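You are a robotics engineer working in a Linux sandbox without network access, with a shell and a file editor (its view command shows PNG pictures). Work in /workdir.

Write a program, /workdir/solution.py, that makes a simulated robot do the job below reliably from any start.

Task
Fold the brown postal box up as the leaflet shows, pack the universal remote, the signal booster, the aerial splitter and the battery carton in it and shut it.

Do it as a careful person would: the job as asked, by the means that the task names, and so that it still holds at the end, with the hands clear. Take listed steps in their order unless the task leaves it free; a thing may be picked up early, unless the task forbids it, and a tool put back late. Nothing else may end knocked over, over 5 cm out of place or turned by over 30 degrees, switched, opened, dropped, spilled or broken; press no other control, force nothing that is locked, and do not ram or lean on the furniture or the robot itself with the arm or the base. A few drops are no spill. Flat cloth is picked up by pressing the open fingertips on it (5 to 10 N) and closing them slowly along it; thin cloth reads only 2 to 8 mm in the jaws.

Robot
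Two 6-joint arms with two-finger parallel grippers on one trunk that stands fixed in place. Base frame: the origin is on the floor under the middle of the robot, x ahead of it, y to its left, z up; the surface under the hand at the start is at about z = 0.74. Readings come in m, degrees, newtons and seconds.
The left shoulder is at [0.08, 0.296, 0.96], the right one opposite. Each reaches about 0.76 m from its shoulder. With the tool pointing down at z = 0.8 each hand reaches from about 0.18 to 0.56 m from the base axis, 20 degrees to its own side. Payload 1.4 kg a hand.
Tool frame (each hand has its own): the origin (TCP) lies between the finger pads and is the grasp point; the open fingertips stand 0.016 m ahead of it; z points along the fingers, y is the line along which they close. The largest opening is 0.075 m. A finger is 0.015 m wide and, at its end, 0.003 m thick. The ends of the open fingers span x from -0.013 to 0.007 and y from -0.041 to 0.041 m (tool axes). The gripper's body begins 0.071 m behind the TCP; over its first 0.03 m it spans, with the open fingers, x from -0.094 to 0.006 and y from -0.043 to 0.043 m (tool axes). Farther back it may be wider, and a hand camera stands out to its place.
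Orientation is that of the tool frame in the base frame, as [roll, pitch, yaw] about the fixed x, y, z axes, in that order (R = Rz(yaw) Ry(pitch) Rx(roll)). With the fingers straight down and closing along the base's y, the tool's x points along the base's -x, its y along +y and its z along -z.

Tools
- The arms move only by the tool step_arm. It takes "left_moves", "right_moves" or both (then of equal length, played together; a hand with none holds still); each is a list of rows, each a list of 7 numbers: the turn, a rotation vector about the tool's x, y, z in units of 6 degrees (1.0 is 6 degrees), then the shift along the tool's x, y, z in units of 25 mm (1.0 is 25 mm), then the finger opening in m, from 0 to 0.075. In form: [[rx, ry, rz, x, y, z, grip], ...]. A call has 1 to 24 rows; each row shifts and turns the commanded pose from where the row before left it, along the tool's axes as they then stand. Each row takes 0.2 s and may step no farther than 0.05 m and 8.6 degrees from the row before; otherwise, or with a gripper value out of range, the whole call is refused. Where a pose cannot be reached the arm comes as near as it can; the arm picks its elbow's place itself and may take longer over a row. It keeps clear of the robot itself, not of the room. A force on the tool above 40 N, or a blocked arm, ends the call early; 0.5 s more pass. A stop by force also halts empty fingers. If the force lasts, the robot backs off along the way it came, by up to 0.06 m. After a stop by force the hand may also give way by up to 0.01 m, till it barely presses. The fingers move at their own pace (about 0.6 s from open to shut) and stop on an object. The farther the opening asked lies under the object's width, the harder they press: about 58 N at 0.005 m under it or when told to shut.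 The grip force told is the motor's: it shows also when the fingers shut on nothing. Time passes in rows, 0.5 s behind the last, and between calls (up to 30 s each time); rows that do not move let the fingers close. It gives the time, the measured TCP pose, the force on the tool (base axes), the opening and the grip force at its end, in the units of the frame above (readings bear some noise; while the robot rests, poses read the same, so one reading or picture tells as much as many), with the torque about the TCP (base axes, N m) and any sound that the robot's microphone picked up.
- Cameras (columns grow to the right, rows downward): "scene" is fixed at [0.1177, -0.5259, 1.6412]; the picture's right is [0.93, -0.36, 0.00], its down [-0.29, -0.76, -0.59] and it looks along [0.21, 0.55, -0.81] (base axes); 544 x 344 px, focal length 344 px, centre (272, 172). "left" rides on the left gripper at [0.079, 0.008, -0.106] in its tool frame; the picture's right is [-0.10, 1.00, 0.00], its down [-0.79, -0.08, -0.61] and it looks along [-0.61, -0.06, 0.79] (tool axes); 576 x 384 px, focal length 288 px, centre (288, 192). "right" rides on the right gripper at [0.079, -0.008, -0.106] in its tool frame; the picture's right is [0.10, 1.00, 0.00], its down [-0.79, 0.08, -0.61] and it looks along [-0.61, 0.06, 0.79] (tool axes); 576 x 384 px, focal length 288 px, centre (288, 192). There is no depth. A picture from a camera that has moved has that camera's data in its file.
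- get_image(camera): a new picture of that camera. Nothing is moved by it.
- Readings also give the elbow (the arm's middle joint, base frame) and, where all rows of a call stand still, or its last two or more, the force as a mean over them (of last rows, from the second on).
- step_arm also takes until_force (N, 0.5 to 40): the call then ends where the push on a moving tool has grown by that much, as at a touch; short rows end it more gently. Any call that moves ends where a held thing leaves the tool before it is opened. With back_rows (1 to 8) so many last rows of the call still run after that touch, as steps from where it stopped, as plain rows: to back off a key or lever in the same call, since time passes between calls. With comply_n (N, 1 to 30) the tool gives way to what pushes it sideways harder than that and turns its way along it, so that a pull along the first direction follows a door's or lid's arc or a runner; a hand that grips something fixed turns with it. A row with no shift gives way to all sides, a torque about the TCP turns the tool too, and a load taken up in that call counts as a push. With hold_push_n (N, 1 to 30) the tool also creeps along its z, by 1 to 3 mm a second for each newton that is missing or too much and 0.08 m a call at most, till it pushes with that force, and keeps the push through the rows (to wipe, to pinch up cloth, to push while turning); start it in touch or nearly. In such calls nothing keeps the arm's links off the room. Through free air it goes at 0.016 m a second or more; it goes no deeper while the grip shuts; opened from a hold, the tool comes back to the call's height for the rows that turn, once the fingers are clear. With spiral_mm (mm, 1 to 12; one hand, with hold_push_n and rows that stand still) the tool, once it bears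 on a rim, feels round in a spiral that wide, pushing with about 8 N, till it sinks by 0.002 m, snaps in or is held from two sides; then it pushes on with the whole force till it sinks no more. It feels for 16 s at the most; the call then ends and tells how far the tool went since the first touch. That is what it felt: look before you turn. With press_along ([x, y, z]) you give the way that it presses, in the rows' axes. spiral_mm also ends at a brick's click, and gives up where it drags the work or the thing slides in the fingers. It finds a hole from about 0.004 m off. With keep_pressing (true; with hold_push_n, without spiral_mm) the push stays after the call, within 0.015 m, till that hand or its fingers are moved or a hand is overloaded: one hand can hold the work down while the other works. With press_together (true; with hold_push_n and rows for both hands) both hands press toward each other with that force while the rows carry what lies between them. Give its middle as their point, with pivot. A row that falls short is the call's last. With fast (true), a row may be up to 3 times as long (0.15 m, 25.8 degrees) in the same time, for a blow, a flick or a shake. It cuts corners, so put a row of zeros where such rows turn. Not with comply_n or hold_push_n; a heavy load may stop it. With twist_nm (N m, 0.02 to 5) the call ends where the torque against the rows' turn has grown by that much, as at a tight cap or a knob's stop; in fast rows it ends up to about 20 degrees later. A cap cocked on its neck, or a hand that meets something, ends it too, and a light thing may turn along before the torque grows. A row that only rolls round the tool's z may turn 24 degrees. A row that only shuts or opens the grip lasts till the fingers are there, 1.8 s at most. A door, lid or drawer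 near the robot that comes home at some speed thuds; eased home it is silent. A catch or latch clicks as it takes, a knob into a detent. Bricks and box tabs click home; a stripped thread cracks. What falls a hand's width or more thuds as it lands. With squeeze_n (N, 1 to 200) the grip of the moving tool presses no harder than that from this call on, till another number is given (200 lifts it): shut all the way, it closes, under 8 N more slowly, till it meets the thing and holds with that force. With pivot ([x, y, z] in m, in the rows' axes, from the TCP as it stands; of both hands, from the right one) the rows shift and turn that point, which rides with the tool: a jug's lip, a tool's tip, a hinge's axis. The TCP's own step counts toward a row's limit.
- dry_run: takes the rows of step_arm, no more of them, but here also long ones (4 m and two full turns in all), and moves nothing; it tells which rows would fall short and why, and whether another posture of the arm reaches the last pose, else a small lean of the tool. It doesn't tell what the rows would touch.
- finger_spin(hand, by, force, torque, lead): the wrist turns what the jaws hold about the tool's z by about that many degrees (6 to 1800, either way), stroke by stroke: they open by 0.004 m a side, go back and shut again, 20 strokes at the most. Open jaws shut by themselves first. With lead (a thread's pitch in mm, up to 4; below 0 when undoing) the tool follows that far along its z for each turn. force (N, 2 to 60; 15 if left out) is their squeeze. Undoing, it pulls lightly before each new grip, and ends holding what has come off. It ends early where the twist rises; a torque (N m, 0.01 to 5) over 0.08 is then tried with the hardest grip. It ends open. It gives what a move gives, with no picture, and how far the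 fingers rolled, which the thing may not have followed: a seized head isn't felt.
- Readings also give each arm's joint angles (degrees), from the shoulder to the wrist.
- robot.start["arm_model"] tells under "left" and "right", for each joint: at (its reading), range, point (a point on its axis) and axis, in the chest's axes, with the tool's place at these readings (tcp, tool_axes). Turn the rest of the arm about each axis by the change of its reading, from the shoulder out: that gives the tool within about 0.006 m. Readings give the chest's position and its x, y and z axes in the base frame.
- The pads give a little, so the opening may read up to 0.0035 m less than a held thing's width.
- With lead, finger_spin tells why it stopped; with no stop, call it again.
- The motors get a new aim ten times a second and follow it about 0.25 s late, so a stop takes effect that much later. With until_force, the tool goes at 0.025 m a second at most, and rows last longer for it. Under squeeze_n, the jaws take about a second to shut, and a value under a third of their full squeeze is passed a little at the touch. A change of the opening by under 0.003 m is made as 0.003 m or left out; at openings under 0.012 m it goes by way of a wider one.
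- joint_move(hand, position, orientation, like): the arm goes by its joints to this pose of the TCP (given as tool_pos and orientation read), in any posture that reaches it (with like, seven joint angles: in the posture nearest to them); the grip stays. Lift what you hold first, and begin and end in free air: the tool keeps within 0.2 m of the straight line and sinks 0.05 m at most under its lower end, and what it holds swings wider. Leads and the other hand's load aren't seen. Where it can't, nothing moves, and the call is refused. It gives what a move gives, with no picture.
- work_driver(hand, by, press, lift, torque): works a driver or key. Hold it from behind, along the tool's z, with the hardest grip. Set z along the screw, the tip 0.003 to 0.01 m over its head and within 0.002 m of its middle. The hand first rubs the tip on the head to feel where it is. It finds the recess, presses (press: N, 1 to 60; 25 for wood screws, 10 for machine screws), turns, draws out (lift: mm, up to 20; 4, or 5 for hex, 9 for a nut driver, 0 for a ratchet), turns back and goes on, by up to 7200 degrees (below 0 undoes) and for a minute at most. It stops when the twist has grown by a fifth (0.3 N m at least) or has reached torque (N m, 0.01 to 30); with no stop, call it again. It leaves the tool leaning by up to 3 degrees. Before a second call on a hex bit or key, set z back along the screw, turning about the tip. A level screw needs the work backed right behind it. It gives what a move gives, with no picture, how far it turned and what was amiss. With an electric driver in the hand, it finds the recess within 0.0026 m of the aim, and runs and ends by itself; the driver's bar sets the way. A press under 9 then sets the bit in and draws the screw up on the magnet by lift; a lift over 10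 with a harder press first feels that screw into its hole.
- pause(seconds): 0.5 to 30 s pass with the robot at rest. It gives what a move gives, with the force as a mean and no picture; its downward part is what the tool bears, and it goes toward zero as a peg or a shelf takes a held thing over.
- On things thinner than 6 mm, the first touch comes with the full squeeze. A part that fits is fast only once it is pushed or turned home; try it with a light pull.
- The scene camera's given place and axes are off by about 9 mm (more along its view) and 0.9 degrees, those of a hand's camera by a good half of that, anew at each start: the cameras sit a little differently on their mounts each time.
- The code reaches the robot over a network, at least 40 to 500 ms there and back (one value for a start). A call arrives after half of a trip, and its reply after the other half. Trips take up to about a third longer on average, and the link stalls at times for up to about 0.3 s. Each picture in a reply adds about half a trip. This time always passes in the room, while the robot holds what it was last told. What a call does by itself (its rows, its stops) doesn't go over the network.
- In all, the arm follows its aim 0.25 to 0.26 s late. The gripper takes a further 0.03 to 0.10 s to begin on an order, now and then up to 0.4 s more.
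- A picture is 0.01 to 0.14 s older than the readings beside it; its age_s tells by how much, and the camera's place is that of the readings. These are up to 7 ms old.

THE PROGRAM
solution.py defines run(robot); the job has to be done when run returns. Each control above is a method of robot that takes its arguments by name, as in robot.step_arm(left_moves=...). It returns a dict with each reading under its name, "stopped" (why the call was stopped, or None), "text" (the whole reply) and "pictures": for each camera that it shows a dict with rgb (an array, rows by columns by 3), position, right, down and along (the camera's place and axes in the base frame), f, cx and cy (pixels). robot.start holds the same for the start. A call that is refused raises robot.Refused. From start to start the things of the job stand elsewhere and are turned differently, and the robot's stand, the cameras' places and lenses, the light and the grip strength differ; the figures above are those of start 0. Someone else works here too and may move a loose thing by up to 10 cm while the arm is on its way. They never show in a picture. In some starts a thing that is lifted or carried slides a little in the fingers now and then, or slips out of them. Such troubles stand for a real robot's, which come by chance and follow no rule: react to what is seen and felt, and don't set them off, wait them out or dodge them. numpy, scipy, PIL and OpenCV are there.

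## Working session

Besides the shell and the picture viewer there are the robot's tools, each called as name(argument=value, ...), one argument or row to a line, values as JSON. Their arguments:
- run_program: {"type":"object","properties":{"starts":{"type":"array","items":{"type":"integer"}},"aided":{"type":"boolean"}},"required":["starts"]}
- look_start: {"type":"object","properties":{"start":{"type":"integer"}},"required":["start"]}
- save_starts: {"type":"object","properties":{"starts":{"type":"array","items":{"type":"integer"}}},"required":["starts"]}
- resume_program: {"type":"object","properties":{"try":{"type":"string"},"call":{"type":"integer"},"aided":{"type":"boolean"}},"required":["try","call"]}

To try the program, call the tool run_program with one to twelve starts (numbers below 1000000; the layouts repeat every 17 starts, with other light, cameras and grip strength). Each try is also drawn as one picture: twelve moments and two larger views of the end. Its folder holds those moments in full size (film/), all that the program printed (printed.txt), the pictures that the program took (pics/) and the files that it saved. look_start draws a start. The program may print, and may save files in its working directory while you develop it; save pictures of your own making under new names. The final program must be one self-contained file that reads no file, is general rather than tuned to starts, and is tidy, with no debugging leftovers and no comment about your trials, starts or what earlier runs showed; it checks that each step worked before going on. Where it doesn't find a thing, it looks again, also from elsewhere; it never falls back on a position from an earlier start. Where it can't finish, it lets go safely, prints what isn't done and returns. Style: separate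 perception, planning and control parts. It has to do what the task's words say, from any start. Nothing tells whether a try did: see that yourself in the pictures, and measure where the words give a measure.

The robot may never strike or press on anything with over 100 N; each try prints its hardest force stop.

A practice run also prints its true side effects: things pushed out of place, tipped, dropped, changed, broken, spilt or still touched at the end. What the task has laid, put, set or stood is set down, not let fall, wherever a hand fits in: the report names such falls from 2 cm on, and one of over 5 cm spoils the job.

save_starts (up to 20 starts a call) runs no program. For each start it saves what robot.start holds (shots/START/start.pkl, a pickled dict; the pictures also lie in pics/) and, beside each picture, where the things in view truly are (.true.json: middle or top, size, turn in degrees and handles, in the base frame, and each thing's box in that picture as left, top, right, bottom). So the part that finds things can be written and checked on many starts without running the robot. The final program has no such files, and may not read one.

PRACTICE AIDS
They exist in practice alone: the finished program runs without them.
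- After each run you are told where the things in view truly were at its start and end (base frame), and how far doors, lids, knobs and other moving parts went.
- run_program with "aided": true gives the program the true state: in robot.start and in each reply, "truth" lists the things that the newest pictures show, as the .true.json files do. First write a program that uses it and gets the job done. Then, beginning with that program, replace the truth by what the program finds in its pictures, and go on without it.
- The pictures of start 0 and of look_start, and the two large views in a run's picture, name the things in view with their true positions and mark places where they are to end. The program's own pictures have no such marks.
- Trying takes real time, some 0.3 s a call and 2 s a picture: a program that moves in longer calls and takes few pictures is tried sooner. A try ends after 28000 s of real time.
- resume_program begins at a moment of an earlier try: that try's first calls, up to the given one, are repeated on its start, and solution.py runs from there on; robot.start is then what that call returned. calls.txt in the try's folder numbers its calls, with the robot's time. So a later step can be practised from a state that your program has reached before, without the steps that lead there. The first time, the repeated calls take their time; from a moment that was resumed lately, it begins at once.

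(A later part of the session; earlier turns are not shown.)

```bash
cd /workdir && cat src/control.py src/handling.py src/surveying.py
```

```text
from perception import *

# ======================================================================================================================
# Control
# ======================================================================================================================


class Trouble(Exception):
    """A step has not worked out."""


class Aim:
    """A wanted tool pose in the base frame, with the opening and the force that a point of the tool is to exert."""

    def __init__(self, T, grip=None, force=(0, 0, 0), point=TIP):
        self.T, self.grip, self.force, self.point = T, grip, np.array(force, float), point


class Arm:
    """One arm's readings, its calibration, and the pose that it was last told."""

    def __init__(self, name, start):
        self.name = name
        self.update(start)
        self.commanded, self.grip, self.adrift = self.read, OPEN, False
        self.given_mount = self.mount = inv(self.read) @ Shot(name, start['pictures'][name]).camera
        self.offsets, self.gains, self.hidden = np.zeros(6), np.ones(3), None
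        self.shift, self.twist = vec(), np.eye(3)

    def update(self, reading):
        own = {key[len(self.name) + 1:]: value for key, value in reading.items() if key.startswith(self.name)}
        self.read = pose(own['tool_pos'], Rotation.from_euler('xyz', own['orientation'], degrees=True).as_matrix())
        self.joints = inverse(self.name, self.read)
        if self.joints is None:
            self.joints = np.delete(own['joint angles'], 2)
        self.opening, self.force = own['opening'], np.array(own.get('mean force', own['wrist_force']))

    def modelled(self, joints):
        return forward(self.name, joints + self.offsets + sag(self.name, joints))

    def pose(self):
        """Where the tool truly is: by the calibration, and by what the last look has added to it."""
        T = self.modelled(self.joints)
        return pose(T[:3, 3] + self.shift, self.twist @ T[:3, :3])

    def command(self, aim):
        """The pose to command so that the soft joints put the tool at the aim and exert its force there."""
        T = pose(aim.T[:3, 3] - self.shift, self.twist.T @ aim.T[:3, :3])
        q = inverse(self.name, T)
        if q is None:
            raise Trouble(f'the {self.name} arm cannot reach {T[:3, 3].round(2)}')
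        torque = jacobian(self.name, q).T @ np.r_[aim.force, np.cross(T[:3, :3] @ aim.point, aim.force)]
        q = q - self.offsets - sag(self.name, q) + np.degrees(torque / JOINT_STIFFNESS)
        return forward(self.name, np.clip(q, JOINT_LIMITS[:, 0] + 1.5, JOINT_LIMITS[:, 1] - 1.5))

    def within_reach(self, T):
        """The pose, moved toward the shoulder if the arm would have to stretch out for it."""
        out = unit((T[:3, 3] - shoulder(self.name)) * [1, 1, 0])
        for nearer in (shifted(T, -back * out) for back in np.arange(0, 0.15, 0.01)):
            q = inverse(self.name, nearer)
            if q is not None and q[2] > JOINT_LIMITS[2, 0] + 12:
                return nearer
        return T

    def track(self, aims, step, by_joints):
        """The rows' poses and openings that lead through the aims."""
        rows, last, grip = [], self.commanded, self.grip
        for aim in aims if isinstance(aims, list) else [aims]:
            T, before, grip = self.command(aim), grip, grip if aim.grip is None else aim.grip
            a, b = inverse(self.name, last), inverse(self.name, T)
            if b is None:
                raise Trouble(f'the {self.name} arm cannot reach {T[:3, 3].round(2)}')
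            for count in range(1, 200):
                shares = np.arange(count + 1) / count
                way = [forward(self.name, a + t * (b - a)) if by_joints and a is not None else blend(last, T, t)
                       for t in shares]
                if all(distance <= step and angle <= 8 for distance, angle in map(gap, way, way[1:])):
                    break
            rows += [(P, before + t * (grip - before) if grip else 0) for P, t in zip(way[1:], shares[1:])]
            last = T
        return rows

    def row(self, T, grip):
        """The step_arm row toward a pose."""
        distance, angle = gap(self.commanded, T)
        T = blend(self.commanded, T, 1 / max(1, distance / 0.049, angle / 8.5))
        D = inv(self.commanded) @ T
        self.commanded, self.grip = T, float(np.clip(grip, 0, OPEN))
        return [*(log_rot(D[:3, :3]) / 6).tolist(), *(D[:3, 3] / 0.025).tolist(), self.grip]


class Rig:
    """The robot: moves both arms and takes pictures."""

    def __init__(self, robot):
        self.robot = robot
        self.arms = {name: Arm(name, robot.start) for name in SIDE}
        self.clicks, self.carrying, self.grasp = 0, None, None

    def other(self, arm):
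        return self.arms['left' if arm.name == 'right' else 'right']

    def note(self, reading):
        self.clicks += reading['text'].count('click')
        for arm in self.arms.values():
            arm.update(reading)
        return reading

    def play(self, tracks, **options):
        """Plays {arm: [(pose, opening), ...]}, a row for each."""
        count = max(len(track) for track in tracks.values())
        tracks = {arm: track + track[-1:] * (count - len(track)) for arm, track in tracks.items()}
        done = 0
        while done < count:
            rows = {arm.name + '_moves': [arm.row(*row) for row in track[done:done + 24]]
                    for arm, track in tracks.items()}
            reading = self.note(self.robot.step_arm(**rows, **options))
            short = re.search(r'(left|right) hand out of reach.*?row (\d+).*?short by ([\d.]+) m and ([\d.]+)',
                              reading['text'])
            if reading['stopped']:
                for arm in self.arms.values():      # a stop leaves both arms where they are, so both are led on again
                    tracks.setdefault(arm, [(arm.commanded, arm.grip)] * count)
                    arm.commanded, arm.adrift = arm.read, True
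                if 'held thing' not in reading['stopped']:
                    raise Trouble(reading['stopped'])
                if self.carrying:
                    raise Trouble(f'the {self.carrying} slipped out of the fingers')
                row = re.search(r'row (\d+)', reading['stopped'])
                done = min(done + max(1, int(row.group(1)) - 1 if row else 1), count - 1)
            elif short:
                done += int(short.group(2))
                for arm, track in tracks.items():
                    arm.commanded, arm.adrift = track[done - 1][0], True
                if float(short.group(3)) > 0.006 or float(short.group(4)) > 3:
                    self.arms[short.group(1)].commanded = self.arms[short.group(1)].read
                    raise Trouble(f'the {short.group(1)} arm cannot take a pose')
            else:
                done += 24

    def anchor(self, arm):
        """After a stop the rows go on from a pose that is only roughly known; a move by the joints sets it anew."""
        T = arm.commanded
        angles = Rotation.from_matrix(T[:3, :3]).as_euler('xyz', degrees=True)
        try:
            self.note(self.robot.joint_move(hand=arm.name, position=T[:3, 3].tolist(), orientation=angles.tolist(),
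                                            like=np.insert(arm.joints, 2, 0).tolist()))
            arm.adrift = False
        except self.robot.Refused:
            pass

    def move(self, plans, step=0.03, rest=0, by_joints=False, **options):
        """Leads each arm through its aims, at most `step` a row, and stays for `rest` rows."""
        tracks = {arm: arm.track(aims, step, by_joints) for arm, aims in plans.items()}
        self.play({arm: rows + rows[-1:] * rest for arm, rows in tracks.items()}, **options)

    def travel(self, plans, rest=0):
        """A longer move through free air."""
        for arm in plans:
            arm.shift, arm.twist = vec(), np.eye(3)
        self.move(plans, step=0.045, rest=rest, by_joints=True)
        for arm in plans:
            if arm.adrift:
                self.anchor(arm)

    def withdraw(self):
        """Loosens the jaws and draws each hand back along its fingers; a shut one holds the work down till last."""
        self.play({arm: [(arm.commanded, arm.opening + 0.012 * (arm.opening > 0.001))] * 3
                   for arm in self.arms.values()})
        for arm in sorted(self.arms.values(), key=lambda arm: -arm.opening):
            T = arm.pose()
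            if T[2, 3] < TABLE + 0.19:
                back = arm.within_reach(T @ pose(vec(z=-0.06), np.eye(3)))
                self.move({arm: [Aim(T), Aim(back)]}, step=0.012, squeeze_n=200)

    def shoot(self, arm):
        shot = Shot(arm.name, self.robot.get_image(camera=arm.name)['pictures'][arm.name], arm.given_mount)
        if shot.joints is None:
            shot.joints = arm.joints
        arm.joints = shot.joints
        return self.located(shot)

    def located(self, shot):
        """The shot with its camera's pose and colours by the calibration."""
        arm = self.arms[shot.name]
        shot.camera, shot.gains = arm.modelled(shot.joints) @ arm.mount, arm.gains
        if arm.hidden is not None:
            shot.hidden = arm.hidden if arm.opening > OPEN - 0.004 else filled_in(arm.hidden)
        return shot


class Workplace(Rig):
    """The robot with what it knows of the table, the box and the things."""

    def __init__(self, robot):
        super().__init__(robot)
        self.box = self.front_hand = self.lid_hand = self.far_place = self.near_place = None
        self.edge = self.table = self.leaflet = None
        self.folds, self.doubts = dict(FLAT), dict(FLAT)
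        self.places, self.packed = {}, []

    def expect(self, angles, doubt):
        self.folds.update(angles)
        self.doubts.update(dict.fromkeys(angles, doubt))

    @property
    def headroom(self):
        """The height over the table at which the fingertips, or what they carry, pass over the card."""
        tops = [(PANELS[name][3] @ T[2, :2]).max() + T[2, 3] for name, T in panel_poses(self.folds).items()]
        return np.clip(max(tops) + 0.025, 0.035, 0.12)

    def raised(self, T, height=0.11):
        """The tool pose, lifted to that height or to where the hand passes over the card."""
        return shifted(T, vec(z=max(0, TABLE + max(height, self.headroom + 0.02) - T[2, 3])))

    def rise(self, *arms, height=0.11):
        self.move({arm: Aim(arm.within_reach(self.raised(arm.pose(), height))) for arm in arms})

    def aim(self, place, R, point=TIP, grip=None, force=(0, 0, 0)):
        """Puts a point of the tool at a place of the box frame (mm), with the tool's axes R in that frame."""
        handed = np.array([1, np.linalg.det(self.box).round(), 1])
        return Aim(self.box @ pose(np.asarray(place) * MM - R @ point, R * handed), grip, self.box[:3, :3] @ force,
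                   point * handed)

    def look(self, arm, guesses=({},), slide=(0.003, 1.0), leeway=0.6):
        """Brings the box's place, its folds and the arm's pose up to date by a picture from that hand."""
        shot, reaches = self.shoot(arm), (36, 28, 20, 10, 5, 3) if slide[0] > 0.005 else (20, 10, 5, 3)
        fit = max((OutlineFit(shot, shot.camera, self.box, {**self.folds, **guess}, self.doubts, slide, (0.0015, 0.4),
                              reaches) for guess in guesses), key=lambda fit: fit.merit)
        self.fit = fit
        if fit.against > max(15, leeway * fit.support):
            raise Trouble('the box is not where, or not as, it was last seen')
        if fit.support >= 12:
            seen, modelled = fit.camera @ inv(arm.mount), shot.camera @ inv(arm.mount)
            arm.shift, arm.twist = seen[:3, 3] - modelled[:3, 3], seen[:3, :3] @ modelled[:3, :3].T
            self.box, self.folds, shot.camera = fit.box, fit.folds, fit.camera
            self.doubts = {name: doubt and max(doubt, 1.5) for name, doubt in fit.doubts.items()}
        return shot
from surveying import *

# ======================================================================================================================
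# Steps: moving and packing the things
# ======================================================================================================================

CARRY = 0.068
TRIES = 8


def nearest_arm(w, place):
    return w.arms['left' if place[1, 3] > 0 else 'right']


def sight(w, arm, name):
    """A sighting of a thing from where the hand is, turned the way round in which it was last known, or None."""
    seen = find_thing(w.shoot(arm), name, arm.hidden, TABLE + CARD * MM * on_card(w, w.places[name]))
    if seen is not None and seen.place[:, 0] @ w.places[name][:, 0] < 0:
        seen.place = seen.place @ pose(vec(), rot(EZ, 180))
    return seen


def locate(w, name):
    """Looks at a thing from close by, searching for it if it is not where it was."""
    for height, turn in ((0.13, 0), (0.17, 25), (0.13, -25), (0.2, 0)):
        if name not in w.places:
            search(w, [name])
        arm = nearest_arm(w, w.places[name])
        stand_by(w, w.other(arm))
        w.rise(arm)
        reach(w, arm, Aim(viewpoint(arm, w.places[name], height, turn), OPEN), rest=3)
        seen = sight(w, arm, name)
        if seen is None:
            del w.places[name]
            continue
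        w.places[name] = seen.place
        if seen.overlap > (0.8 if seen.quality > 10 else 0.6) and seen.share > 0.6:
            return
    if name not in w.places:
        raise Trouble(f'cannot see the {name} from close by')


def let_go(w, arm, opening):
    """Opens the jaws under the gentle squeeze, and only then lifts that limit."""
    w.carrying, held = None, arm.opening
    for wider in (0.005, 0.009, 0.014):
        w.play({arm: [(arm.commanded, max(opening, held + wider))] * 4})
        if arm.opening > min(held + 0.002, OPEN - 0.002):
            break
    w.play({arm: [(arm.commanded, arm.grip)]}, squeeze_n=200)


def take_hold(w, name, grasp, place, height):
    """Lowers the hand around the thing from that height and shuts it. Returns whether the thing is held."""
    arm, thing = grasp.arm, THINGS[name]
    w.move({arm: [Aim(grasp.at(place, height), grasp.opening), Aim(grasp.at(place))]}, step=0.01, rest=2)
    w.move({arm: Aim(grasp.at(place), 0)}, rest=3, squeeze_n=thing.squeeze)
    if not -0.006 < arm.opening - thing.size[1] < 0.004:
        let_go(w, arm, grasp.opening)
        return False
    w.carrying, w.grasp, w.places[name] = name, grasp, place
    return True


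def pick_up(w, name, grasp):
    """Returns whether the thing was where it had been seen and is now held."""
    arm, place = grasp.arm, w.places[name]
    stand_by(w, w.other(arm))
    reach(w, arm, Aim(grasp.at(place, 0.09), OPEN))
    w.move({arm: Aim(grasp.view(place))}, rest=3)
    seen = sight(w, arm, name)
    if seen is None:
        return False
    if gap(seen.place, place)[0] > 0.015 or gap(seen.place, place)[1] > 12:
        w.places[name] = seen.place
        return False
    if seen.share > 0.7 and seen.overlap > 0.85:
        place = seen.place
    if not take_hold(w, name, grasp, place, 0.03):
        return False
    w.move({arm: Aim(grasp.at(place, 0.015))}, step=0.01)
    grasp.askew = 0
    return True


def holds(w):
    return w.grasp.arm.opening > THINGS[w.carrying].size[1] - 0.007


def carry(w, arm, goal, height):
    """Carries the held thing over the card to a height above a tool pose, straight in and out where that is far off."""
    start, level = arm.pose(), goal[2, 3] + max(height, w.headroom)
    way = [start, drawn_in(arm, start), drawn_in(arm, goal), goal] if gap(start, goal)[0] > 0.15 else [start, goal]
    way = [arm.within_reach(shifted(T, vec(z=level - T[2, 3]))) for T in way] + [shifted(goal, vec(z=height))]
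    w.move({arm: [Aim(T) for T in way]}, step=0.035, rest=2)
    if not holds(w):
        raise Trouble(f'the {w.carrying} slipped out of the fingers')


def set_down(w, goal):
    """Carries the held thing to a place on the table and leaves it there."""
    name, grasp, arm = w.carrying, w.grasp, w.grasp.arm
    carry(w, arm, grasp.at(goal), 0.035)
    w.move({arm: Aim(grasp.at(goal, -0.001))}, step=0.01, rest=2)
    let_go(w, arm, THINGS[name].size[1] + 0.016)
    w.places[name] = goal
    w.move({arm: Aim(grasp.at(goal, CARRY))})


def fetch(w, name):
    """Draws a thing that no grasp fits to a better place with a shut finger."""
    arm = nearest_arm(w, w.places[name])
    plan = plan_fetch(w, arm, name)
    if plan is None:
        raise Trouble(f'the {name} is out of reach')
    T, shift, push = plan
    way, length = unit(shift), np.linalg.norm(shift) + 0.025
    reach(w, arm, Aim(shifted(T, vec(z=0.06)), 0))
    w.move({arm: [Aim(T), Aim(T, force=-push * EZ)]}, step=0.008, rest=2)
    drag = push * (0.4 * way - EZ)
    w.move({arm: [Aim(shifted(T, d * way), force=drag) for d in np.linspace(0.01, length, 12)]}, rest=1)
    w.move({arm: [Aim(shifted(T, vec(z=z) + (length - back) * way))
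                  for back, z in ((0, 0), (0.005, 0.02), (0.005, 0.1))]})
    w.places[name] = shifted(w.places[name], shift)


def set_aside(w, name, zone):
    """Moves a thing to a free place outside the zone, from which it can be packed."""
    for _ in range(TRIES):
        locate(w, name)
        grasp = plan_grasp(w, name)
        if grasp is None:
            fetch(w, name)
            continue
        goal = parking_place(w, name, grasp, zone)
        if goal is None:
            raise Trouble(f'there is no room to put the {name} aside')
        if pick_up(w, name, grasp):
            set_down(w, goal)
            return
    raise Trouble(f'cannot take hold of the {name}')


def put_in_box(w, name, grasp):
    arm, thing = grasp.arm, THINGS[name]

    def at(aside, height, grip=None):
        return Aim(grasp.at(slot(w, name, grasp.turn, aside), height), grip)

    def lay_down(*way):
        w.move({arm: [*way, at(-thing.nudge / 2, 0.002), at(0, -0.001)]}, step=0.01, rest=2)
        let_go(w, arm, thing.size[1] + 0.005)
        w.places[name] = slot(w, name, grasp.turn)
        w.move({arm: [at(0, 0.03), at(0, 0.06)]}, step=0.012)
        w.move({arm: at(0, 0.1, OPEN)}, rest=2)
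        seen = sight(w, arm, name)
        if seen is None or not in_box(w, name, seen.place):
            raise Trouble(f'the {name} is not seen to lie in the box')
        w.places[name] = seen.place

    carry(w, arm, at(thing.nudge, 0).T, CARRY)
    w.look(arm)
    lay_down(at(thing.nudge, CARRY), at(thing.nudge, 0.004))
    grasp.opening = thing.size[1] + 0.01
    if under_wing(w, name) and take_hold(w, name, grasp, w.places[name], CARRY):
        lay_down(at(-thing.nudge, 0.002))
    w.packed.append(name)


def pack(w, name):
    for _ in range(TRIES):
        locate(w, name)
        grasp = plan_grasp(w, name, packing_tilts(w, name))
        leaves_room = len(w.packed) == len(THINGS) - 1 or gap(w.places[name], slot(w, name, 0))[0] < 0.012
        if in_box(w, name, w.places[name]) and (grasp is None or leaves_room):
            w.packed.append(name)
            return
        if grasp is None and plan_grasp(w, name) is None:
            fetch(w, name)
        elif grasp is None:
            set_aside(w, name, work_zone(w.box))
        elif pick_up(w, name, grasp):
            put_in_box(w, name, grasp)
            return
    raise Trouble(f'cannot take hold of the {name}')
from planning import *

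# ======================================================================================================================
# Steps: looking the table over
# ======================================================================================================================

# Views are given for the left hand, as x, y, z, facing, tilt and lean; the close ones from the middle of the blank.
WIDE_VIEWS = ((0.27, 0.36, 1.0, 30, -7, 0), (0.28, 0.27, 1.0, -50, -7, 0))
FAR_VIEWS = ((0.30, 0.31, 0.93, 5, 20, 0),)
SPARE_VIEWS = ((0.30, 0.30, 0.92, -30, 22, 0), (0.26, 0.42, 0.92, 60, 5, 0), (0.38, 0.36, 0.98, 10, 5, 0))
CLOSE_VIEWS = ((-0.06, 0.10, 0.12, -75, 10, 0), (-0.08, 0.13, 0.10, 0, 0, -35), (-0.08, 0.03, 0.20, -15, 0, 0),
               (-0.11, 0.0, 0.08, 0, -8, 0), (-0.04, -0.03, 0.10, -10, 15, -30), (-0.04, -0.03, 0.09, 55, 15, 0),
               (-0.07, 0.05, 0.10, 0, 5, 20))
STAND_BY = (0.29, 0.35, 0.94, 0, 0, 0)


def view(arm, x, y, z, facing, tilt, lean):
    s = SIDE[arm.name]
    return gaze(x, s * y, z, s * facing, tilt, s * lean)


def reach(w, arm, aim, rest=0):
    """Travels to an aim, going straight in and out where the hand is far from the shoulder."""
    way = [drawn_in(arm, T) for T in (arm.pose(), aim.T) if gap(T, drawn_in(arm, T))[0] > 0.02]
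    if gap(arm.pose(), aim.T)[0] < 0.15:
        way = []
    w.travel({arm: [Aim(w.raised(T), aim.grip) for T in way] + [aim]}, rest)


def stand_by(w, *arms):
    """Takes the hands up and to their own sides."""
    for arm in arms:
        if gap(arm.pose(), view(arm, *STAND_BY))[0] > 0.02:
            w.rise(arm)
            reach(w, arm, Aim(view(arm, *STAND_BY)))


def look_around(w, views):
    shots = []
    for row in views:
        w.travel({arm: Aim(view(arm, *row), OPEN) for arm in w.arms.values()}, rest=3)
        shots += [w.shoot(arm) for arm in w.arms.values()]
    return shots


def balance(w, shots):
    for arm in w.arms.values():
        arm.gains = white_balance([shot for shot in shots if shot.name == arm.name])
    for shot in shots:
        w.located(shot)


def note_things(w, shots, names):
    """Notes where these things are seen best. Returns those that are not seen."""
    missing = []
    for name in names:
        sightings = [find_thing(shot, name, w.arms[shot.name].hidden) for shot in shots]
        best = max(filter(None, sightings), key=lambda sighting: sighting.quality, default=None)
        if best:
            w.places[name] = best.place
        else:
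            w.places.pop(name, None)
            missing.append(name)
    return missing


def search(w, names, shots=()):
    """Finds the things in the pictures at hand, or in new ones from more and more places."""
    for views in (WIDE_VIEWS + FAR_VIEWS, SPARE_VIEWS):
        names = note_things(w, shots, names)
        if not names:
            return
        stand_by(w, *w.arms.values())
        shots = look_around(w, views)
    names = note_things(w, shots, names)
    if names:
        raise Trouble('cannot find the ' + ' and the '.join(names))


def survey(w):
    """Finds the blank, calibrates both arms on it and finds everything else."""
    arms = list(w.arms.values())
    shots = look_around(w, FAR_VIEWS + WIDE_VIEWS)
    balance(w, shots)
    scene = Shot('scene', w.robot.get_image(camera='scene')['pictures']['scene'])
    scene.gains = white_balance([scene])
    box, score = find_box(shots + [scene], [FLAT], range(0, 360, 4))
    if score < 0.6:
        raise Trouble('cannot find the flat box')
    reversed_box, _ = find_box(shots + [scene], [FLAT], heading(-box[:, 1]) + np.arange(-20, 21, 4))
    x, y, _ = apply(box, vec(y=0.07))
    for arm in arms:
        stand_by(w, *arms)
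        for dx, dy, dz, *angles in CLOSE_VIEWS:
            ahead, aside = np.clip(x + dx, 0.28, 0.345), np.clip(y * SIDE[arm.name] + dy, -0.03, 0.3)
            T = view(arm, ahead, aside, TABLE + dz, *angles)
            if joint_margin(arm.name, T) > 3:
                w.travel({arm: Aim(T)}, rest=3)
                shots.append(w.shoot(arm))
    stand_by(w, *arms)

    for arm in arms:
        arm.offsets, arm.mount = np.zeros(6), arm.given_mount
    balance(w, shots)
    results = [calibrate(shots, guess) for guess in (box, reversed_box)]      # from afar its two ends look alike
    w.box, calibrations, agreeing = max(results, key=lambda result: result[2])
    if agreeing < 6:
        raise Trouble('the pictures of the flat box do not agree')
    for arm in arms:
        arm.offsets, arm.mount = calibrations[arm.name]
        arm.hidden = find_gripper([shot for shot in shots if shot.name == arm.name])
    w.front_hand, w.lid_hand = sorted(arms, key=lambda arm: SIDE[arm.name] * w.box[1, 1])
    shots = [w.located(shot) for shot in shots]
    w.edge, w.table = find_table(shots)
    if w.edge is None:
        raise Trouble("cannot find the table's edge")
    w.leaflet = find_leaflet(shots, w.edge)
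    search(w, THINGS, shots)
    w.far_place, w.near_place = work_places(w)


def look_over(w, arm, y, guesses, slide=(0.006, 1.5)):
    """Looks at the box from well above a place on its middle line."""
    x, y, _ = apply(w.box, vec(y=y) * MM)
    T = view(arm, np.clip(x - 0.1, 0.28, 0.38), max(y * SIDE[arm.name], 0), TABLE + 0.22, -10, 0, 0)
    w.travel({arm: Aim(T, OPEN)}, rest=3)
    w.look(arm, guesses, slide, leeway=0.4)
    stand_by(w, arm)


def find_box_again(w, guesses=({},)):
    """Finds the box and its folds when they are not known for sure; the guesses tell how the folds may stand."""
    def look_closely():
        for arm, y, slide in ((w.lid_hand, 100, (0.02, 4.0)), (w.front_hand, -20, (0.006, 1.5))):
            w.doubts.update(dict.fromkeys(guesses[0], 8))
            look_over(w, arm, y, guesses, slide)

    stand_by(w, *w.arms.values())
    known, folds = w.box, dict(w.folds)
    try:
        look_closely()
    except Trouble:
        stand_by(w, *w.arms.values())
        shots, headings = look_around(w, WIDE_VIEWS), heading(known[:, 1]) + np.arange(-48, 49, 3)
        w.box, w.folds = find_box(shots, [{**folds, **guess} for guess in guesses], headings)[0], folds
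        look_closely()
```

```bash
cd /workdir && cat dev/wrap.py dev/slow.py dev/full.py tmp/lg tmp/ends.py; ls runs | tail -30
```

```text
"""Development wrapper: logs truth against what the program measures, saves states for resuming."""
import sys; sys.path.insert(0,'/workdir/src')
import pickle, traceback, time
from job import *
import control, job
np.set_printoptions(precision=1,suppress=True,linewidth=200)
NAMES={'inner wall':'inner','wall top':'rim','lid flap':'flap','front wall':'front','lid':'lid','back wall':'back'}
LOG=open('log.txt','w'); SHOTS=[]; STATES={}; TRACE={}; TRACE_KEYS=[]
def log(*a): print(*a,file=LOG,flush=True)
class Spy:
    def __init__(s,robot,base): s.r=robot; s.base=base; s.start=robot.start; s.Refused=robot.Refused; s.truth={}; s.w=None; s.t=0; s.fresh={}; s.fmax=0
    @property
    def n(s): return s.r._n-1+s.base
    def __getattr__(s,k):
        f=getattr(s.r,k)
        def call(**kw):
            w=s.w
            if w is not None and s.t:
                pass
            r=f(**kw); s.t=r.get('time',s.t)
            if r.get('truth'): s.fresh={t['name']:t for t in r['truth']}; s.truth.update(s.fresh)
            if k=='joint_move': log(f'  [{s.n}] ANCHOR',kw['hand'],(np.array(r[kw['hand']+'_tool_pos'])-kw['position'])*1000)
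            if k=='step_arm':
                who=[x.name for x in traceback.extract_stack()[:-1] if 'src/' in x.filename and x.name not in('play','move','travel','<lambda>','run_there')][-2:]
                txt=''
                for h in SIDE:
                    if h+'_moves' in kw: txt+=' %s p%s F%s o%.1f'%(h[0],(np.array(r[h+'_tool_pos'])-[0,0,.74])*1000,np.array(r[h+'_wrist_force']).round(),r[h+'_opening']*1000)+(' G%.0f'%r[h+'_grasp_force'] if r[h+'_opening']>.001 and r[h+'_grasp_force']>2 else '')
                if 'click' in r['text']: txt+=' CLICK*%d'%r['text'].count('click')
                if TRACE and any(k_ in '/'.join(who) for k_ in TRACE):
                    cam=TRACE[[k_ for k_ in TRACE if k_ in '/'.join(who)][0]]
                    q=s.r.get_image(camera=cam); s.fresh={t['name']:t for t in q['truth']}; s.truth.update(s.fresh)
                    tf=true_folds(w); txt+=' >> '+(tab(tf) if 'TAB' in TRACE_KEYS else fs(tf,TRACE_KEYS or None))
                    sh=Shot(cam,q['pictures'][cam]); sh.n=s.n; SHOTS.append(sh)
                log(f'  [{s.n}] t{s.t:.0f}','/'.join(who),len(kw.get('left_moves') or kw['right_moves']),txt,r['stopped'] or '',r.get('sound') or '', re.search(r'.*out of reach.*',r['text']).group(0)[:300] if 'out of reach' in r['text'] else '')
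            return r
        return call
def true_folds(w,fresh=True):
    T=w.robot.fresh if fresh else w.robot.truth; out={}; far='left' if np.linalg.det(w.box)>0 else 'right'
    for k,t in T.items():
        if 'now' not in t: continue
        k=k.replace('brown postal box ',''); a,_,b=k.partition(' ')
        out[(b.replace('lid ','')+('-' if a==far else '+')) if a in('left','right') else NAMES.get(k,k)]=t['now']
    return out
def tab(t):
    if not all(k in t for k in('front','rim','inner')): return fs(t,['front','rim','inner'])
    a=np.radians(np.cumsum([t['front'],t['rim'],t['inner']])); L=np.array([49,6.8,50.8])
    return '%.1f/%.1f/%.1f tab y%.2f z%.2f'%(t['front'],t['rim'],t['inner'],-L@np.cos(a),L@np.sin(a))
def true_box(w):
    t=w.robot.truth.get('brown postal box')
    return t and box_frame(*t['centre'][:2],t['yaw']+90)
def fs(d,keys=None): return ' '.join('%s=%.0f'%(k.replace('front ','f').replace('back ','b'),v) for k,v in d.items() if abs(v)>1 and (keys is None or k in keys))
_look=Workplace.look
def look(w,arm,*a,**k):
    before=(w.box,dict(w.folds),dict(w.doubts))
    try: return _look(w,arm,*a,**k)
    finally:
        f=w.fit; tb=true_box(w); txt=''
        if tb is not None and hasattr(w,'gauge'):
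            e=inv(w.gauge@tb)@w.box; txt='boxerr %s %.1f'%(e[:2,3]/MM,heading(e[:,0]))
        tf=true_folds(w); bad={k:w.folds[k] for k in tf if abs(tf[k]-w.folds[k])>5}
        log(f'  [{w.robot.n}] LOOK {arm.name[0]} sup {f.support} ag {f.against} shift',arm.shift/MM,'dbox',(inv(before[0])@w.box)[:2,3]/MM,txt,'| true',fs(tf),'| off',{k:round(v) for k,v in bad.items()})
        SHOTS[-1].ctx=before; SHOTS[-1].args=(a,k); SHOTS[-1].tf=tf
Workplace.look=look
_shoot=Rig.shoot
def shoot(w,arm):
    s=_shoot(w,arm); s.cam0=s.camera; s.n=w.robot.n; s.truth=w.robot.fresh; SHOTS.append(s); return s
Rig.shoot=shoot
import handling
_sight=handling.sight
def sight(w,arm,name,*a):
    s=_sight(w,arm,name,*a); t=w.robot.truth.get(name)
    txt='none' if s is None else 'q%.1f ov%.2f sh%.2f moved %s'%(s.quality,s.overlap,s.share,(s.place[:2,3]-w.places[name][:2,3])/MM)
    if s is not None and t: txt+=' err %s'%((s.place[:3,3]-apply(w.gauge,t['centre']))[:2]/MM)
    log(f'  [{w.robot.n}] SIGHT {arm.name[0]} {name}',txt); return s
handling.sight=sight
def save(w,key):
    r=w.robot; w.robot=None; f=getattr(w,'fit',None); w.fit=None
    STATES[key]=(r.n,pickle.dumps(w)); w.robot=r; w.fit=f
    pickle.dump(STATES,open('states.pkl','wb'))
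def restore(robot,folder,key):
    n,blob=pickle.load(open(f'/workdir/runs/{folder}/states.pkl','rb'))[key]
    w=pickle.loads(blob); [a.__dict__.setdefault('adrift',False) for a in w.arms.values()]; w.robot=Spy(robot,0); w.robot.base=n-w.robot.n; w.robot.w=w
    return w
def fresh(robot):
    w=Workplace(Spy(robot,0)); w.robot.w=w; return w
def report(w,tag):
    tb=true_box(w); txt=''
    if tb is not None and w.box is not None:
        if not hasattr(w,'gauge'): w.gauge=w.box@inv(tb)
        txt='box(%.0f,%.0f,%.0f) '%(*w.box[:2,3]/MM,heading(w.box[:,1]))+fs(true_folds(w,False))
        for n in w.packed:
            t=w.robot.truth[n]; txt+=' %s%s/%.0f'%(n[-4:],apply(inv(tb),t['centre'])/MM,wrap(t['yaw']-heading(tb[:,0]),90))
    log(f'== [{w.robot.n}] t{w.robot.t:.0f} {tag}:',txt)
    return txt
def dump():
    for s in SHOTS:
        s.__dict__.pop('card_and_background',None)
        if s.rgb.ndim==3: s.rgb=cv2.imencode('.jpg',s.rgb[...,::-1],[cv2.IMWRITE_JPEG_QUALITY,97,cv2.IMWRITE_JPEG_SAMPLING_FACTOR,cv2.IMWRITE_JPEG_SAMPLING_FACTOR_444])[1].ravel()
    pickle.dump(SHOTS,open('shots.pkl','wb'))
def _print(*a):
    e=sys.exc_info()[1]
    where=[(x.name,x.lineno) for x in traceback.extract_tb(e.__traceback__)[2:-1]] if e else ''
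    log('TROUBLE',*a,where); "test drop" in str(a[0]) or NOTES.append("[%d] %s"%(W[0].robot.n,str(a[0])[:90]))
job.print=_print; NOTES=[]; W=[None]
def steps(w,first=0,last=99):
    k=first; W[0]=w; txt=''
    try:
        for k,step in list(enumerate(STEPS))[first:last+1]:
            save(w,k); ok=carry_out(w,*step); txt=report(w,f'{k} {step[0]}')
            if not ok: print('FAILED',k,NOTES); return
        save(w,k+1); print('OK',k,NOTES,fs(true_folds(w,False)))
    except Exception as e:
        print('CRASH',k,repr(e),NOTES,[(x.name,x.lineno) for x in traceback.extract_tb(e.__traceback__)[1:]]); traceback.print_exc(file=LOG)
    finally: dump()
def adopt(robot,folder,key,call):
    """State of step `key`, but the robot is at a later call (hands in free air)."""
    w=restore(robot,folder,key); w.robot.base=call-(w.robot.n-w.robot.base); W[0]=w
    for a in w.arms.values():
        a.update(robot.start); a.commanded=a.read; a.grip=a.opening if a.opening>.001 else 0; w.anchor(a)
    return w
"""Splits the moves of some functions into single aims and logs the true folds after each."""
from wrap import *
import control
_move=Rig.move; SLOW=[]
def move(w,plans,step=0.03,rest=0,by_joints=False,**o):
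    who=traceback.extract_stack()[-2].name
    if who not in SLOW or len(plans)>1: return _move(w,plans,step,rest,by_joints,**o)
    (arm,aims),=plans.items(); aims=aims if isinstance(aims,list) else [aims]
    for i,a in enumerate(aims):
        _move(w,{arm:a},step,rest if i==len(aims)-1 else 0,by_joints,**o)
        tf={}
        for cam in (w.front_hand.name,'scene',w.lid_hand.name):
            if not all(k in tf for k in('back','lid')):
                q=w.robot.get_image(camera=cam); tf.update(true_folds(w))
        log('     TRUE',who,i,fs(tf,['back','lid','wing+','wing-','back ear+','back ear-','flap']),w.robot.truth['brown postal box']['centre'])
Rig.move=move
import sys; sys.path.insert(0,'/workdir/dev')
from wrap import *
def run(robot):
    steps(fresh(robot))
#!/bin/bash
# compact log: tmp/lg RUNDIR [regex]
sed -E 's/ ?(bear|fear|side)[+-]=[0-9]+//g; s/ (rim|inner|front)=[0-9]+//g; s/carry_out\///; s/\| off.*//; s/  +/ /g' /workdir/runs/$1/log.txt | grep -vE "stand_by|${2:-XXXX}" | cut -c1-170
"""ends.py RUN : for each start, the picture after the last packing and the last picture."""
import sys,glob,os,cv2,numpy as np
rows=[]
for d in sorted(glob.glob(f'/workdir/runs/{sys.argv[1]}_start*')):
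    p=sorted(glob.glob(d+'/pics/*.png'),key=lambda f:int(os.path.basename(f).split('_')[0]))
    k=int(sys.argv[2]) if len(sys.argv)>2 else 6
    ims=[cv2.resize(cv2.imread(f),(384,256),interpolation=cv2.INTER_AREA) for f in (p[-k],p[-1])]
    cv2.putText(ims[0],d.split('start')[1],(5,22),0,0.8,(0,255,255),2)
    rows.append(np.hstack(ims))
while len(rows)%2: rows.append(0*rows[0])
cv2.imwrite('/workdir/tmp/v.png',np.vstack([np.hstack(rows[i:i+2]) for i in range(0,len(rows),2)]))
120_start230
120_start231
120_start232
120_start233
120_start234
120_start235
120_start236
121_start230
121_start231
121_start232
121_start234
122_start232
123_start232
124_start232
125_start232
126_start232
127_start204
127_start210
127_start211
127_start223
127_start224
127_start230
127_start231
127_start233
127_start234
127_start235
127_start236
127_start76
128_start235
129_start235
```

```bash
cd /workdir && tmp/lg 129_start235 | head -150
```

```text
 [288] t494 slide_box/rise 1 l p[292.4 348.4 201.8] F[-2. -0. -1.] o75.0 r p[ 297.3 -348.9 199. ] F[-0. 0. 0.] o0.0 
 [289] t496 bring_box/slide_box 10 l p[392.1 57.3 96.5] F[-4. 2. 1.] o0.0 r p[ 389.3 -175.5 92.8] F[-4. -1. 0.] o0.0 
 [290] LOOK r sup 199 ag 0 shift [0.1 0.3 0.7] dbox [-0.2 0.6] boxerr [-1.1 -0.9] 0.1 | true 
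 [291] t498 bring_box/slide_box 3 l p[392. 56.8 30.2] F[-0. 1. 1.] o0.0 r p[ 387.4 -176.9 28.1] F[0. 0. 1.] o0.0 
 [292] t500 bring_box/slide_box 5 l p[395.4 54.4 20.1] F[-1. -2. 13.] o0.0 r p[ 390. -177. 15.4] F[-3. -1. 10.] o0.0 
 [293] t501 bring_box/slide_box 6 l p[370.8 51.2 18.5] F[ 7. -1. 12.] o0.0 r p[ 372.8 -177.4 15.1] F[ 6. 1. 11.] o0.0 
 [294] t503 bring_box/slide_box 6 l p[375.6 50.5 27.1] F[ 1. -1. -2.] o0.0 r p[ 381.3 -176.3 23.9] F[ 1. 0. -2.] o0.0 
 [295] t505 bring_box/slide_box 7 l p[375.4 50.3 159.2] F[-0. 1. -1.] o0.0 r p[ 382.4 -176.2 155.1] F[-1. -0. -3.] o0.0 
 [296] LOOK r sup 224 ag 0 shift [-0.1 0.1 0. ] dbox [-1.3 -4.1] boxerr [-0.3 -1. ] 0.7 | true 
 [297] t507 raise_back/lift_edge 3 r p[ 379.6 -265.2 91.7] F[-0. 0. 2.] o74.4 
 [298] t508 raise_back/lift_edge 4 r p[ 381.2 -267.7 31. ] F[-0. 0. 2.] o74.4 
 [299] LOOK r sup 97 ag 2 shift [0.1 0.8 0.9] dbox [-0.1 0.3] boxerr [-0.4 -0.7] 0.7 | true 
 [300] t510 raise_back/lift_edge 3 r p[ 382.1 -268.2 24. ] F[ 0. -1. 2.] o74.4 
 [301] LOOK r sup 94 ag 3 shift [0.2 0.7 0.9] dbox [ 0.1 -0.1] boxerr [-0.4 -0.8] 0.7 | true 
 [302] t512 raise_back/lift_edge 7 r p[ 379.3 -272. 14.4] F[ 1. 7. 25.] o73.8 
 [303] t514 raise_back/lift_edge 2 r p[ 378.5 -272.7 13.7] F[-0. 8. 30.] o73.5 
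 [304] t516 raise_back/lift_edge 8 r p[ 380. -268.7 18.4] F[ 2. -2. 25.] o65.4 G14 
 [305] t518 raise_back/lift_edge 7 r p[ 381.2 -252.3 29.2] F[ 0. -1. 25.] o58.3 G8 
 [306] t521 raise_back/lift_edge 8 r p[ 383. -227.3 51.4] F[-3. -2. 1.] o75.0 
 [307] LOOK r sup 80 ag 5 shift [0.1 0.8 0.7] dbox [0. 0.6] boxerr [-0.3 -0.2] 0.7 | true flap=21 
 [308] t524 back_wall/raise_back 11 r p[ 391.8 -350. 55.9] F[-3. 2. 1.] o0.0 
 [309] t525 raise_back/__enter__ 2 l p[374.8 31.1 92.6] F[-0. 0. 1.] o0.0 
 [310] t526 __enter__/press 3 l p[377.7 27.3 29.9] F[-0. 1. 2.] o0.0 
 [311] t529 __enter__/press 9 l p[377.6 29. 16. ] F[-2. 4. 22.] o0.0 
 [312] t530 raise_back/lift_lid 4 r p[ 390.3 -342.5 20.8] F[-3. 1. 2.] o0.0 
 TRUE lift_lid 0 flap=21 [0.399, 0.019, 0.741]
 [314] LOOK r sup 100 ag 1 shift [1. 0.3 2. ] dbox [1. 0.5] boxerr [0.7 0.3] 1.2 | true flap=21 
 [315] t532 raise_back/lift_lid 1 r p[ 391.5 -333.6 14.1] F[-0. -0. 2.] o0.0 
 TRUE lift_lid 0 flap=21 [0.399, 0.019, 0.741]
 [318] t533 raise_back/lift_lid 2 r p[ 388.4 -308.6 11.5] F[ 3. -2. -2.] o0.0 
 TRUE lift_lid 1 flap=22 [0.399, 0.019, 0.741]
 [320] t535 raise_back/lift_lid 2 r p[ 390.7 -298.9 42.9] F[ 2. -6. -0.] o0.0 
 TRUE lift_lid 2 flap=36 lid=4 back=2 [0.399, 0.019, 0.741]
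 [322] t536 raise_back/lift_lid 3 r p[ 392.8 -278.1 93.5] F[ 4. -4. -1.] o0.0 
 TRUE lift_lid 3 flap=31 lid=11 back=12 [0.399, 0.019, 0.741]
 [324] t538 raise_back/lift_lid 3 r p[ 392.9 -247.1 135.8] F[ 2. -3. -3.] o0.0 
 TRUE lift_lid 4 flap=27 lid=14 back=24 [0.399, 0.019, 0.741]
 [326] t540 raise_back/lift_lid 9 r p[ 392.4 -213.9 167.4] F[ 3. -2. -2.] o0.0 
 TRUE lift_lid 5 flap=26 lid=14 back=37 [0.399, 0.019, 0.741]
 [328] t542 raise_back/lift_lid 2 r p[ 393.5 -241. 144.9] F[-4. 1. -2.] o0.0 
 TRUE lift_lid 0 flap=24 lid=9 back=32 [0.399, 0.019, 0.741]
 [330] t543 raise_back/lift_lid 3 r p[ 391.2 -269. 104.1] F[-3. 2. 0.] o0.0 
 TRUE lift_lid 1 flap=23 lid=4 back=22 [0.399, 0.019, 0.741]
 [332] t545 raise_back/lift_lid 3 r p[ 390.1 -289.7 51.9] F[-3. 2. 0.] o0.0 
 TRUE lift_lid 2 flap=23 back=13 [0.399, 0.019, 0.741]
 [334] t546 raise_back/lift_lid 2 r p[ 391.7 -293.5 17.5] F[-3. 2. 2.] o0.0 
 TRUE lift_lid 3 flap=22 back=12 [0.399, 0.019, 0.741]
 [336] t547 raise_back/push_back_wall 2 r p[ 389.8 -266.9 11.4] F[ 3. -1. -2.] o0.0 
 TRUE push_back_wall 0 flap=23 back=14 [0.399, 0.019, 0.741]
 [338] t548 raise_back/push_back_wall 2 r p[ 394.2 -251.8 42.7] F[ 4. -2. -2.] o0.0 
 TRUE push_back_wall 1 flap=23 lid=3 back=20 [0.399, 0.019, 0.741]
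 [340] t550 raise_back/push_back_wall 3 r p[ 393.5 -230. 93. ] F[-2. -1. -2.] o0.0 
 TRUE push_back_wall 2 flap=23 lid=6 back=28 [0.399, 0.019, 0.741]
 [342] t552 raise_back/push_back_wall 3 r p[ 393.5 -200.8 122.1] F[ 1. -1. -3.] o0.0 
 TRUE push_back_wall 3 flap=22 lid=10 back=37 [0.399, 0.019, 0.741]
 [344] t553 raise_back/push_back_wall 3 r p[ 389.8 -164.5 88.7] F[ 0. -2. 2.] o0.0 
 TRUE push_back_wall 4 lid=10 flap=22 back=38 [0.399, 0.019, 0.741]
 [346] t554 raise_back/push_back_wall 3 r p[ 391.2 -130.4 54. ] F[-1. -1. 1.] o0.0 
 TRUE push_back_wall 5 lid=10 back=40 [0.399, 0.019, 0.741]
 [348] t556 raise_back/push_back_wall 2 r p[ 391.6 -113.4 42.2] F[-1. -3. 1.] o0.0 
 TRUE push_back_wall 6 back=44 lid=6 [0.399, 0.019, 0.741]
 [350] t557 raise_back/push_back_wall 1 r p[390.7 -98.1 44.2] F[ 2. -7. 1.] o0.0 
 TRUE push_back_wall 7 back=58 [0.399, 0.019, 0.741]
 [352] t558 raise_back/push_back_wall 1 r p[391.4 -87.3 51.4] F[ 3. -4. -2.] o0.0 
 TRUE push_back_wall 8 back=72 [0.399, 0.019, 0.741]
 [354] t559 raise_back/push_back_wall 1 r p[391.7 -76.5 55.2] F[ 4. -3. -2.] o0.0 
 TRUE push_back_wall 9 back=84 [0.399, 0.019, 0.741]
 [356] t562 raise_back/push_back_wall 9 r p[391.7 -69.7 55.8] F[ 1. -8. 1.] o0.0 
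 TRUE push_back_wall 10 back=90 [0.399, 0.019, 0.741]
 [358] t563 raise_back/push_back_wall 2 r p[394.7 -90.2 45.3] F[ 0. -2. 2.] o0.0 
 TRUE push_back_wall 0 back=66 [0.399, 0.019, 0.741]
 [360] t564 raise_back/push_back_wall 2 r p[ 397.7 -131.8 36.4] F[-4. 1. 1.] o0.0 
 TRUE push_back_wall 1 back=45 [0.399, 0.019, 0.741]
 [362] t566 raise_back/push_back_wall 4 r p[ 395.8 -211.1 71.5] F[ 0. -1. -2.] o0.0 
 TRUE push_back_wall 2 flap=22 back=37 [0.399, 0.019, 0.741]
 [364] t568 raise_back/push_back_wall 4 r p[ 397.4 -288.8 114.3] F[-1. -0. -2.] o0.0 
 TRUE push_back_wall 3 flap=22 back=37 [0.399, 0.019, 0.741]
 [366] t570 __exit__/ease 5 l p[378.8 23.5 26.5] F[ 2. -1. -2.] o0.0 
 [367] t571 raise_back/__exit__ 4 l p[381.2 45.2 114.2] F[ 1. -0. -2.] o0.0 
 [370] t576 raise_back/look_over 8 l p[295. -4.9 222.4] F[-4. 5. -2.] o74.7 
 [371] LOOK l sup 291 ag 1 shift [-0.1 0.3 -0.2] dbox [-1.7 -0.3] boxerr [-2. -2.] -0.1 | true flap=22 back=37 
== [373] t581 9 raising the back wall: box(396,18,-91) flap=22 back=37
 [374] t584 lay_lid 13 l p[359.3 -51.8 111.3] F[-4. 2. 0.] o74.7 
 [375] LOOK l sup 111 ag 1 shift [0.1 0.6 0.5] dbox [-0.6 0.6] boxerr [-2.6 -1.4] -0.2 | true back=37 flap=22 
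 [376] t587 lay_lid 9 l p[358.3 -53.3 41.4] F[-0. 2. 11.] o74.4 
 [377] t588 lay_lid 6 l p[356.8 -67.4 28.5] F[-2. 4. 14.] o74.7 
 [378] t590 lay_lid 5 r p[ 397.1 -193.2 184.8] F[-4. 1. -0.] o0.0 
 [379] t592 lay_lid/__enter__ 3 r p[ 378.4 -191.8 91.5] F[-0. -0. 2.] o0.0 
 [380] t593 __enter__/press 3 r p[ 378.8 -192. 27.4] F[ 0. -1. 2.] o0.0 
 [381] t594 __enter__/press 5 r p[ 381. -192.6 14.6] F[-0. -0. 13.] o0.0 
 [382] t600 lay_lid 24 l p[357. -67.4 28.4] F[-1. 2. 14.] o74.7 
 [383] t601 __exit__/ease 3 r p[ 383.9 -189.7 22.7] F[ 1. -1. -2.] o0.0 
 [384] t602 lay_lid/__exit__ 4 r p[ 385.1 -202.4 110.1] F[ 0. -1. -3.] o0.0 
 [385] t605 lay_lid 7 l p[360.5 -66.2 130.1] F[ 0. -2. -1.] o74.7 
 [388] t611 lay_lid/look_over 7 r p[ 299.3 -126.8 217. ] F[-1. -1. -2.] o75.0 
 [389] LOOK r sup 267 ag 0 shift [ 0. 0. -0.9] dbox [-0.1 2.1] boxerr [-2.7 0.7] -0.3 | true back=1 flap=22 
== [391] t615 10 laying the lid down: box(397,16,-91) flap=22 back=1
```

```bash
cd /workdir && diff backup/src_119/folding.py src/folding.py; ls start0/pics; ls runs/129_start235
```

```text
449a450,535
> # ======================================================================================================================
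> # Steps: the back wall and the lid's own panels
> # ======================================================================================================================
> 
> BACK_STATES = [dict(back=back, lid=lid) for back, lid in ((40, 12), (36, 32), (22, 14), (5, 4))]
> 
> 
> def scoop(w, y, z, tilt=45):
>     """The lid hand's shut fingers, pointing toward the box from behind."""
>     return w.aim(vec(0, y, z), tool(EX, -EY, tilt), grip=0)
> 
> 
> def under_lid(w, back, lid, spot, tilt=45, push=1.0):
>     """Those fingers on the outer face of the back wall, the lid or its flap, for these fold angles."""
>     R, name = tool(EX, -EY, tilt), 'flap' if spot > 284 else 'lid' if spot > 131 else 'back'
>     place, normal = against(name, {**w.folds, 'back': back, 'lid': lid}, (0, spot), R, TIP)
>     return w.aim(place, R, grip=0, force=normal * push)
> 
> 
> def back_is_raised(w):
>     """Let go, a back wall that has stood upright springs back to a little under half of that."""
>     return w.folds['back'] > 32
> 
> 
> def lid_is_down(w):
>     return w.folds['back'] + w.folds['lid'] < 22
> 
> 
> def lift_lid(w, arm):
>     """Lifts the lid by its flap and lets it down again, which leaves it far enough off the table for a finger."""
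>     lifting = [under_lid(w, *row) for row in ((6, 6, 305), (14, 13, 303, 48), (22, 20, 302, 52), (29, 26, 302, 55))]
>     w.move({arm: scoop(w, 350, 12)}, rest=2)
>     w.look(arm)
>     w.move({arm: [scoop(w, 340, 6), scoop(w, 316, 7), *lifting]}, step=0.02, rest=6)
>     w.move({arm: [*lifting[-2::-1], scoop(w, 305, 7)]}, step=0.025)
> 
> 
> def push_back_wall(w, arm):
>     """Runs a fingertip down the rising lid and pushes the back wall upright.
> 
>     The hand lies flat and lifts the lid only as far as it must, or the lid's crease gives instead of the wall's.
>     """
>     rows = ((13, 7, 262), (22, 14, 262, 52), (31, 21, 258, 59), (33, 21, 205, 64), (36, 18, 155, 64, 2),
>             (42, 13, 133, 64, 4), (52, 10, 122, 62, 6), (65, 10, 122, 58, 6), (78, 10, 122, 55, 7), (90, 10, 122, 55, 8))
>     w.move({arm: [scoop(w, 275, 6)] + [under_lid(w, *row) for row in rows]}, step=0.02, rest=8)
>     w.move({arm: [under_lid(w, 65, 10, 122, 58), scoop(w, 140, 35, 62), scoop(w, 220, 70, 58), scoop(w, 300, 110)]},
>            step=0.025)
> 
> 
> def raise_back(w):
>     arm = w.lid_hand
>     if w.folds['flap'] <= 8:
>         lift_edge(w, arm, 'flap', vec(15, 325), -EY, EX, top=28)
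>     w.travel({arm: scoop(w, 355, 50)})
>     with Hold(w, w.front_hand, vec(20, 0)):
>         lift_lid(w, arm)
>         push_back_wall(w, arm)
>     w.expect(BACK_STATES[0], 8)
>     stand_by(w, arm)
>     look_over(w, w.front_hand, 40, BACK_STATES)
>     if not back_is_raised(w):
>         raise Trouble('the back wall has not come up')
> 
> 
> def lay_lid(w):
>     """The back wall springs half open by itself. The lid is laid on the table, to have its own panels folded there."""
>     def astride_crease(tilt, up=0.0, push=0.0):
>         R = tool(EX, EY, tilt)
>         return w.aim(vec(40, 50, 3 + up), R, pad(R, EY), OPEN, vec(z=-push))
> 
>     arm = w.front_hand
>     w.travel({arm: astride_crease(36, 70)}, rest=2)
>     w.look(arm)
>     w.move({arm: [astride_crease(36, 12), astride_crease(36), astride_crease(36, 0, 8)]}, step=0.012)
>     w.move({arm: [astride_crease(tilt, 0, 12) for tilt in (30, 24, 18, 12)]}, rest=2)
>     w.travel({w.lid_hand: scoop(w, 205, 170, 20)})
>     with Hold(w, w.lid_hand, vec(15, 205), tilt=20, push=15):
>         w.move({arm: astride_crease(12, 0, 12)}, rest=23)
>     w.move({arm: [astride_crease(12), astride_crease(12, 15), astride_crease(20, 100)]}, step=0.02)
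>     stand_by(w, arm)
>     w.expect(BACK_STATES[-1], 4)
>     look_over(w, w.lid_hand, 150, BACK_STATES)
>     if not lid_is_down(w):
>         raise Trouble('the lid does not lie down')
> 
> 
460,461c546,549
<                 return
<     raise Trouble(f'the {panel.name} does not stay up')
---
>                 break
>     w.expect(BACK_STATES[-1], 4)      # the lid comes up a little once it is let go
>     if w.folds[panel.name] <= least:
>         raise Trouble(f'the {panel.name} does not stay up')
480c568
<     (88, 92, 88), (86, 84, 80), (80, 65, 68), (65, 50, 68), (50, 40, 68), (32, 18, 66), (13, 7, 66), (0, 0, 66))]
---
>     (88, 92, 88), (86, 84, 80), (80, 65, 68), (65, 50, 68), (50, 40, 68), (32, 22, 66), (16, 12, 66), (4, 6, 66))]
502,507d589
<     R = tool(EX, -EY, 45)
< 
<     def under(back, lid, spot):
<         place, normal = against('lid', {**w.folds, 'back': back, 'lid': lid}, (0, spot), R, TIP)
<         return w.aim(place, R, grip=0, force=normal)
< 
510,511c592,593
<     way = [under(*row) for row in rows if row[0] + row[1] > min(w.folds['back'] + w.folds['lid'] - 35, 90)]
<     w.travel({arm: w.aim(vec(0, 318, 140), R, grip=0)}, rest=1)
---
>     way = [under_lid(w, *row) for row in rows if row[0] + row[1] > min(w.folds['back'] + w.folds['lid'] - 35, 90)]
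>     w.travel({arm: scoop(w, 318, 140)}, rest=1)
513c595
<         way = [w.aim(vec(0, 312, 40), R), w.aim(vec(0, 305, 7), R), w.aim(vec(0, 275, 6), R)] + way
---
>         way = [scoop(w, y, z) for y, z in ((312, 40), (305, 7), (275, 6))] + way
574c656
<     if w.folds['back'] + w.folds['lid'] < 16:
---
>     if w.folds['back'] + w.folds['lid'] < 9:
000_left.json
000_left.png
000_right.json
000_right.png
000_scene.json
000_scene.png
calls.txt
film
film.png
log.txt
pics
printed.txt
shots.pkl
solution.py
states.pkl
```

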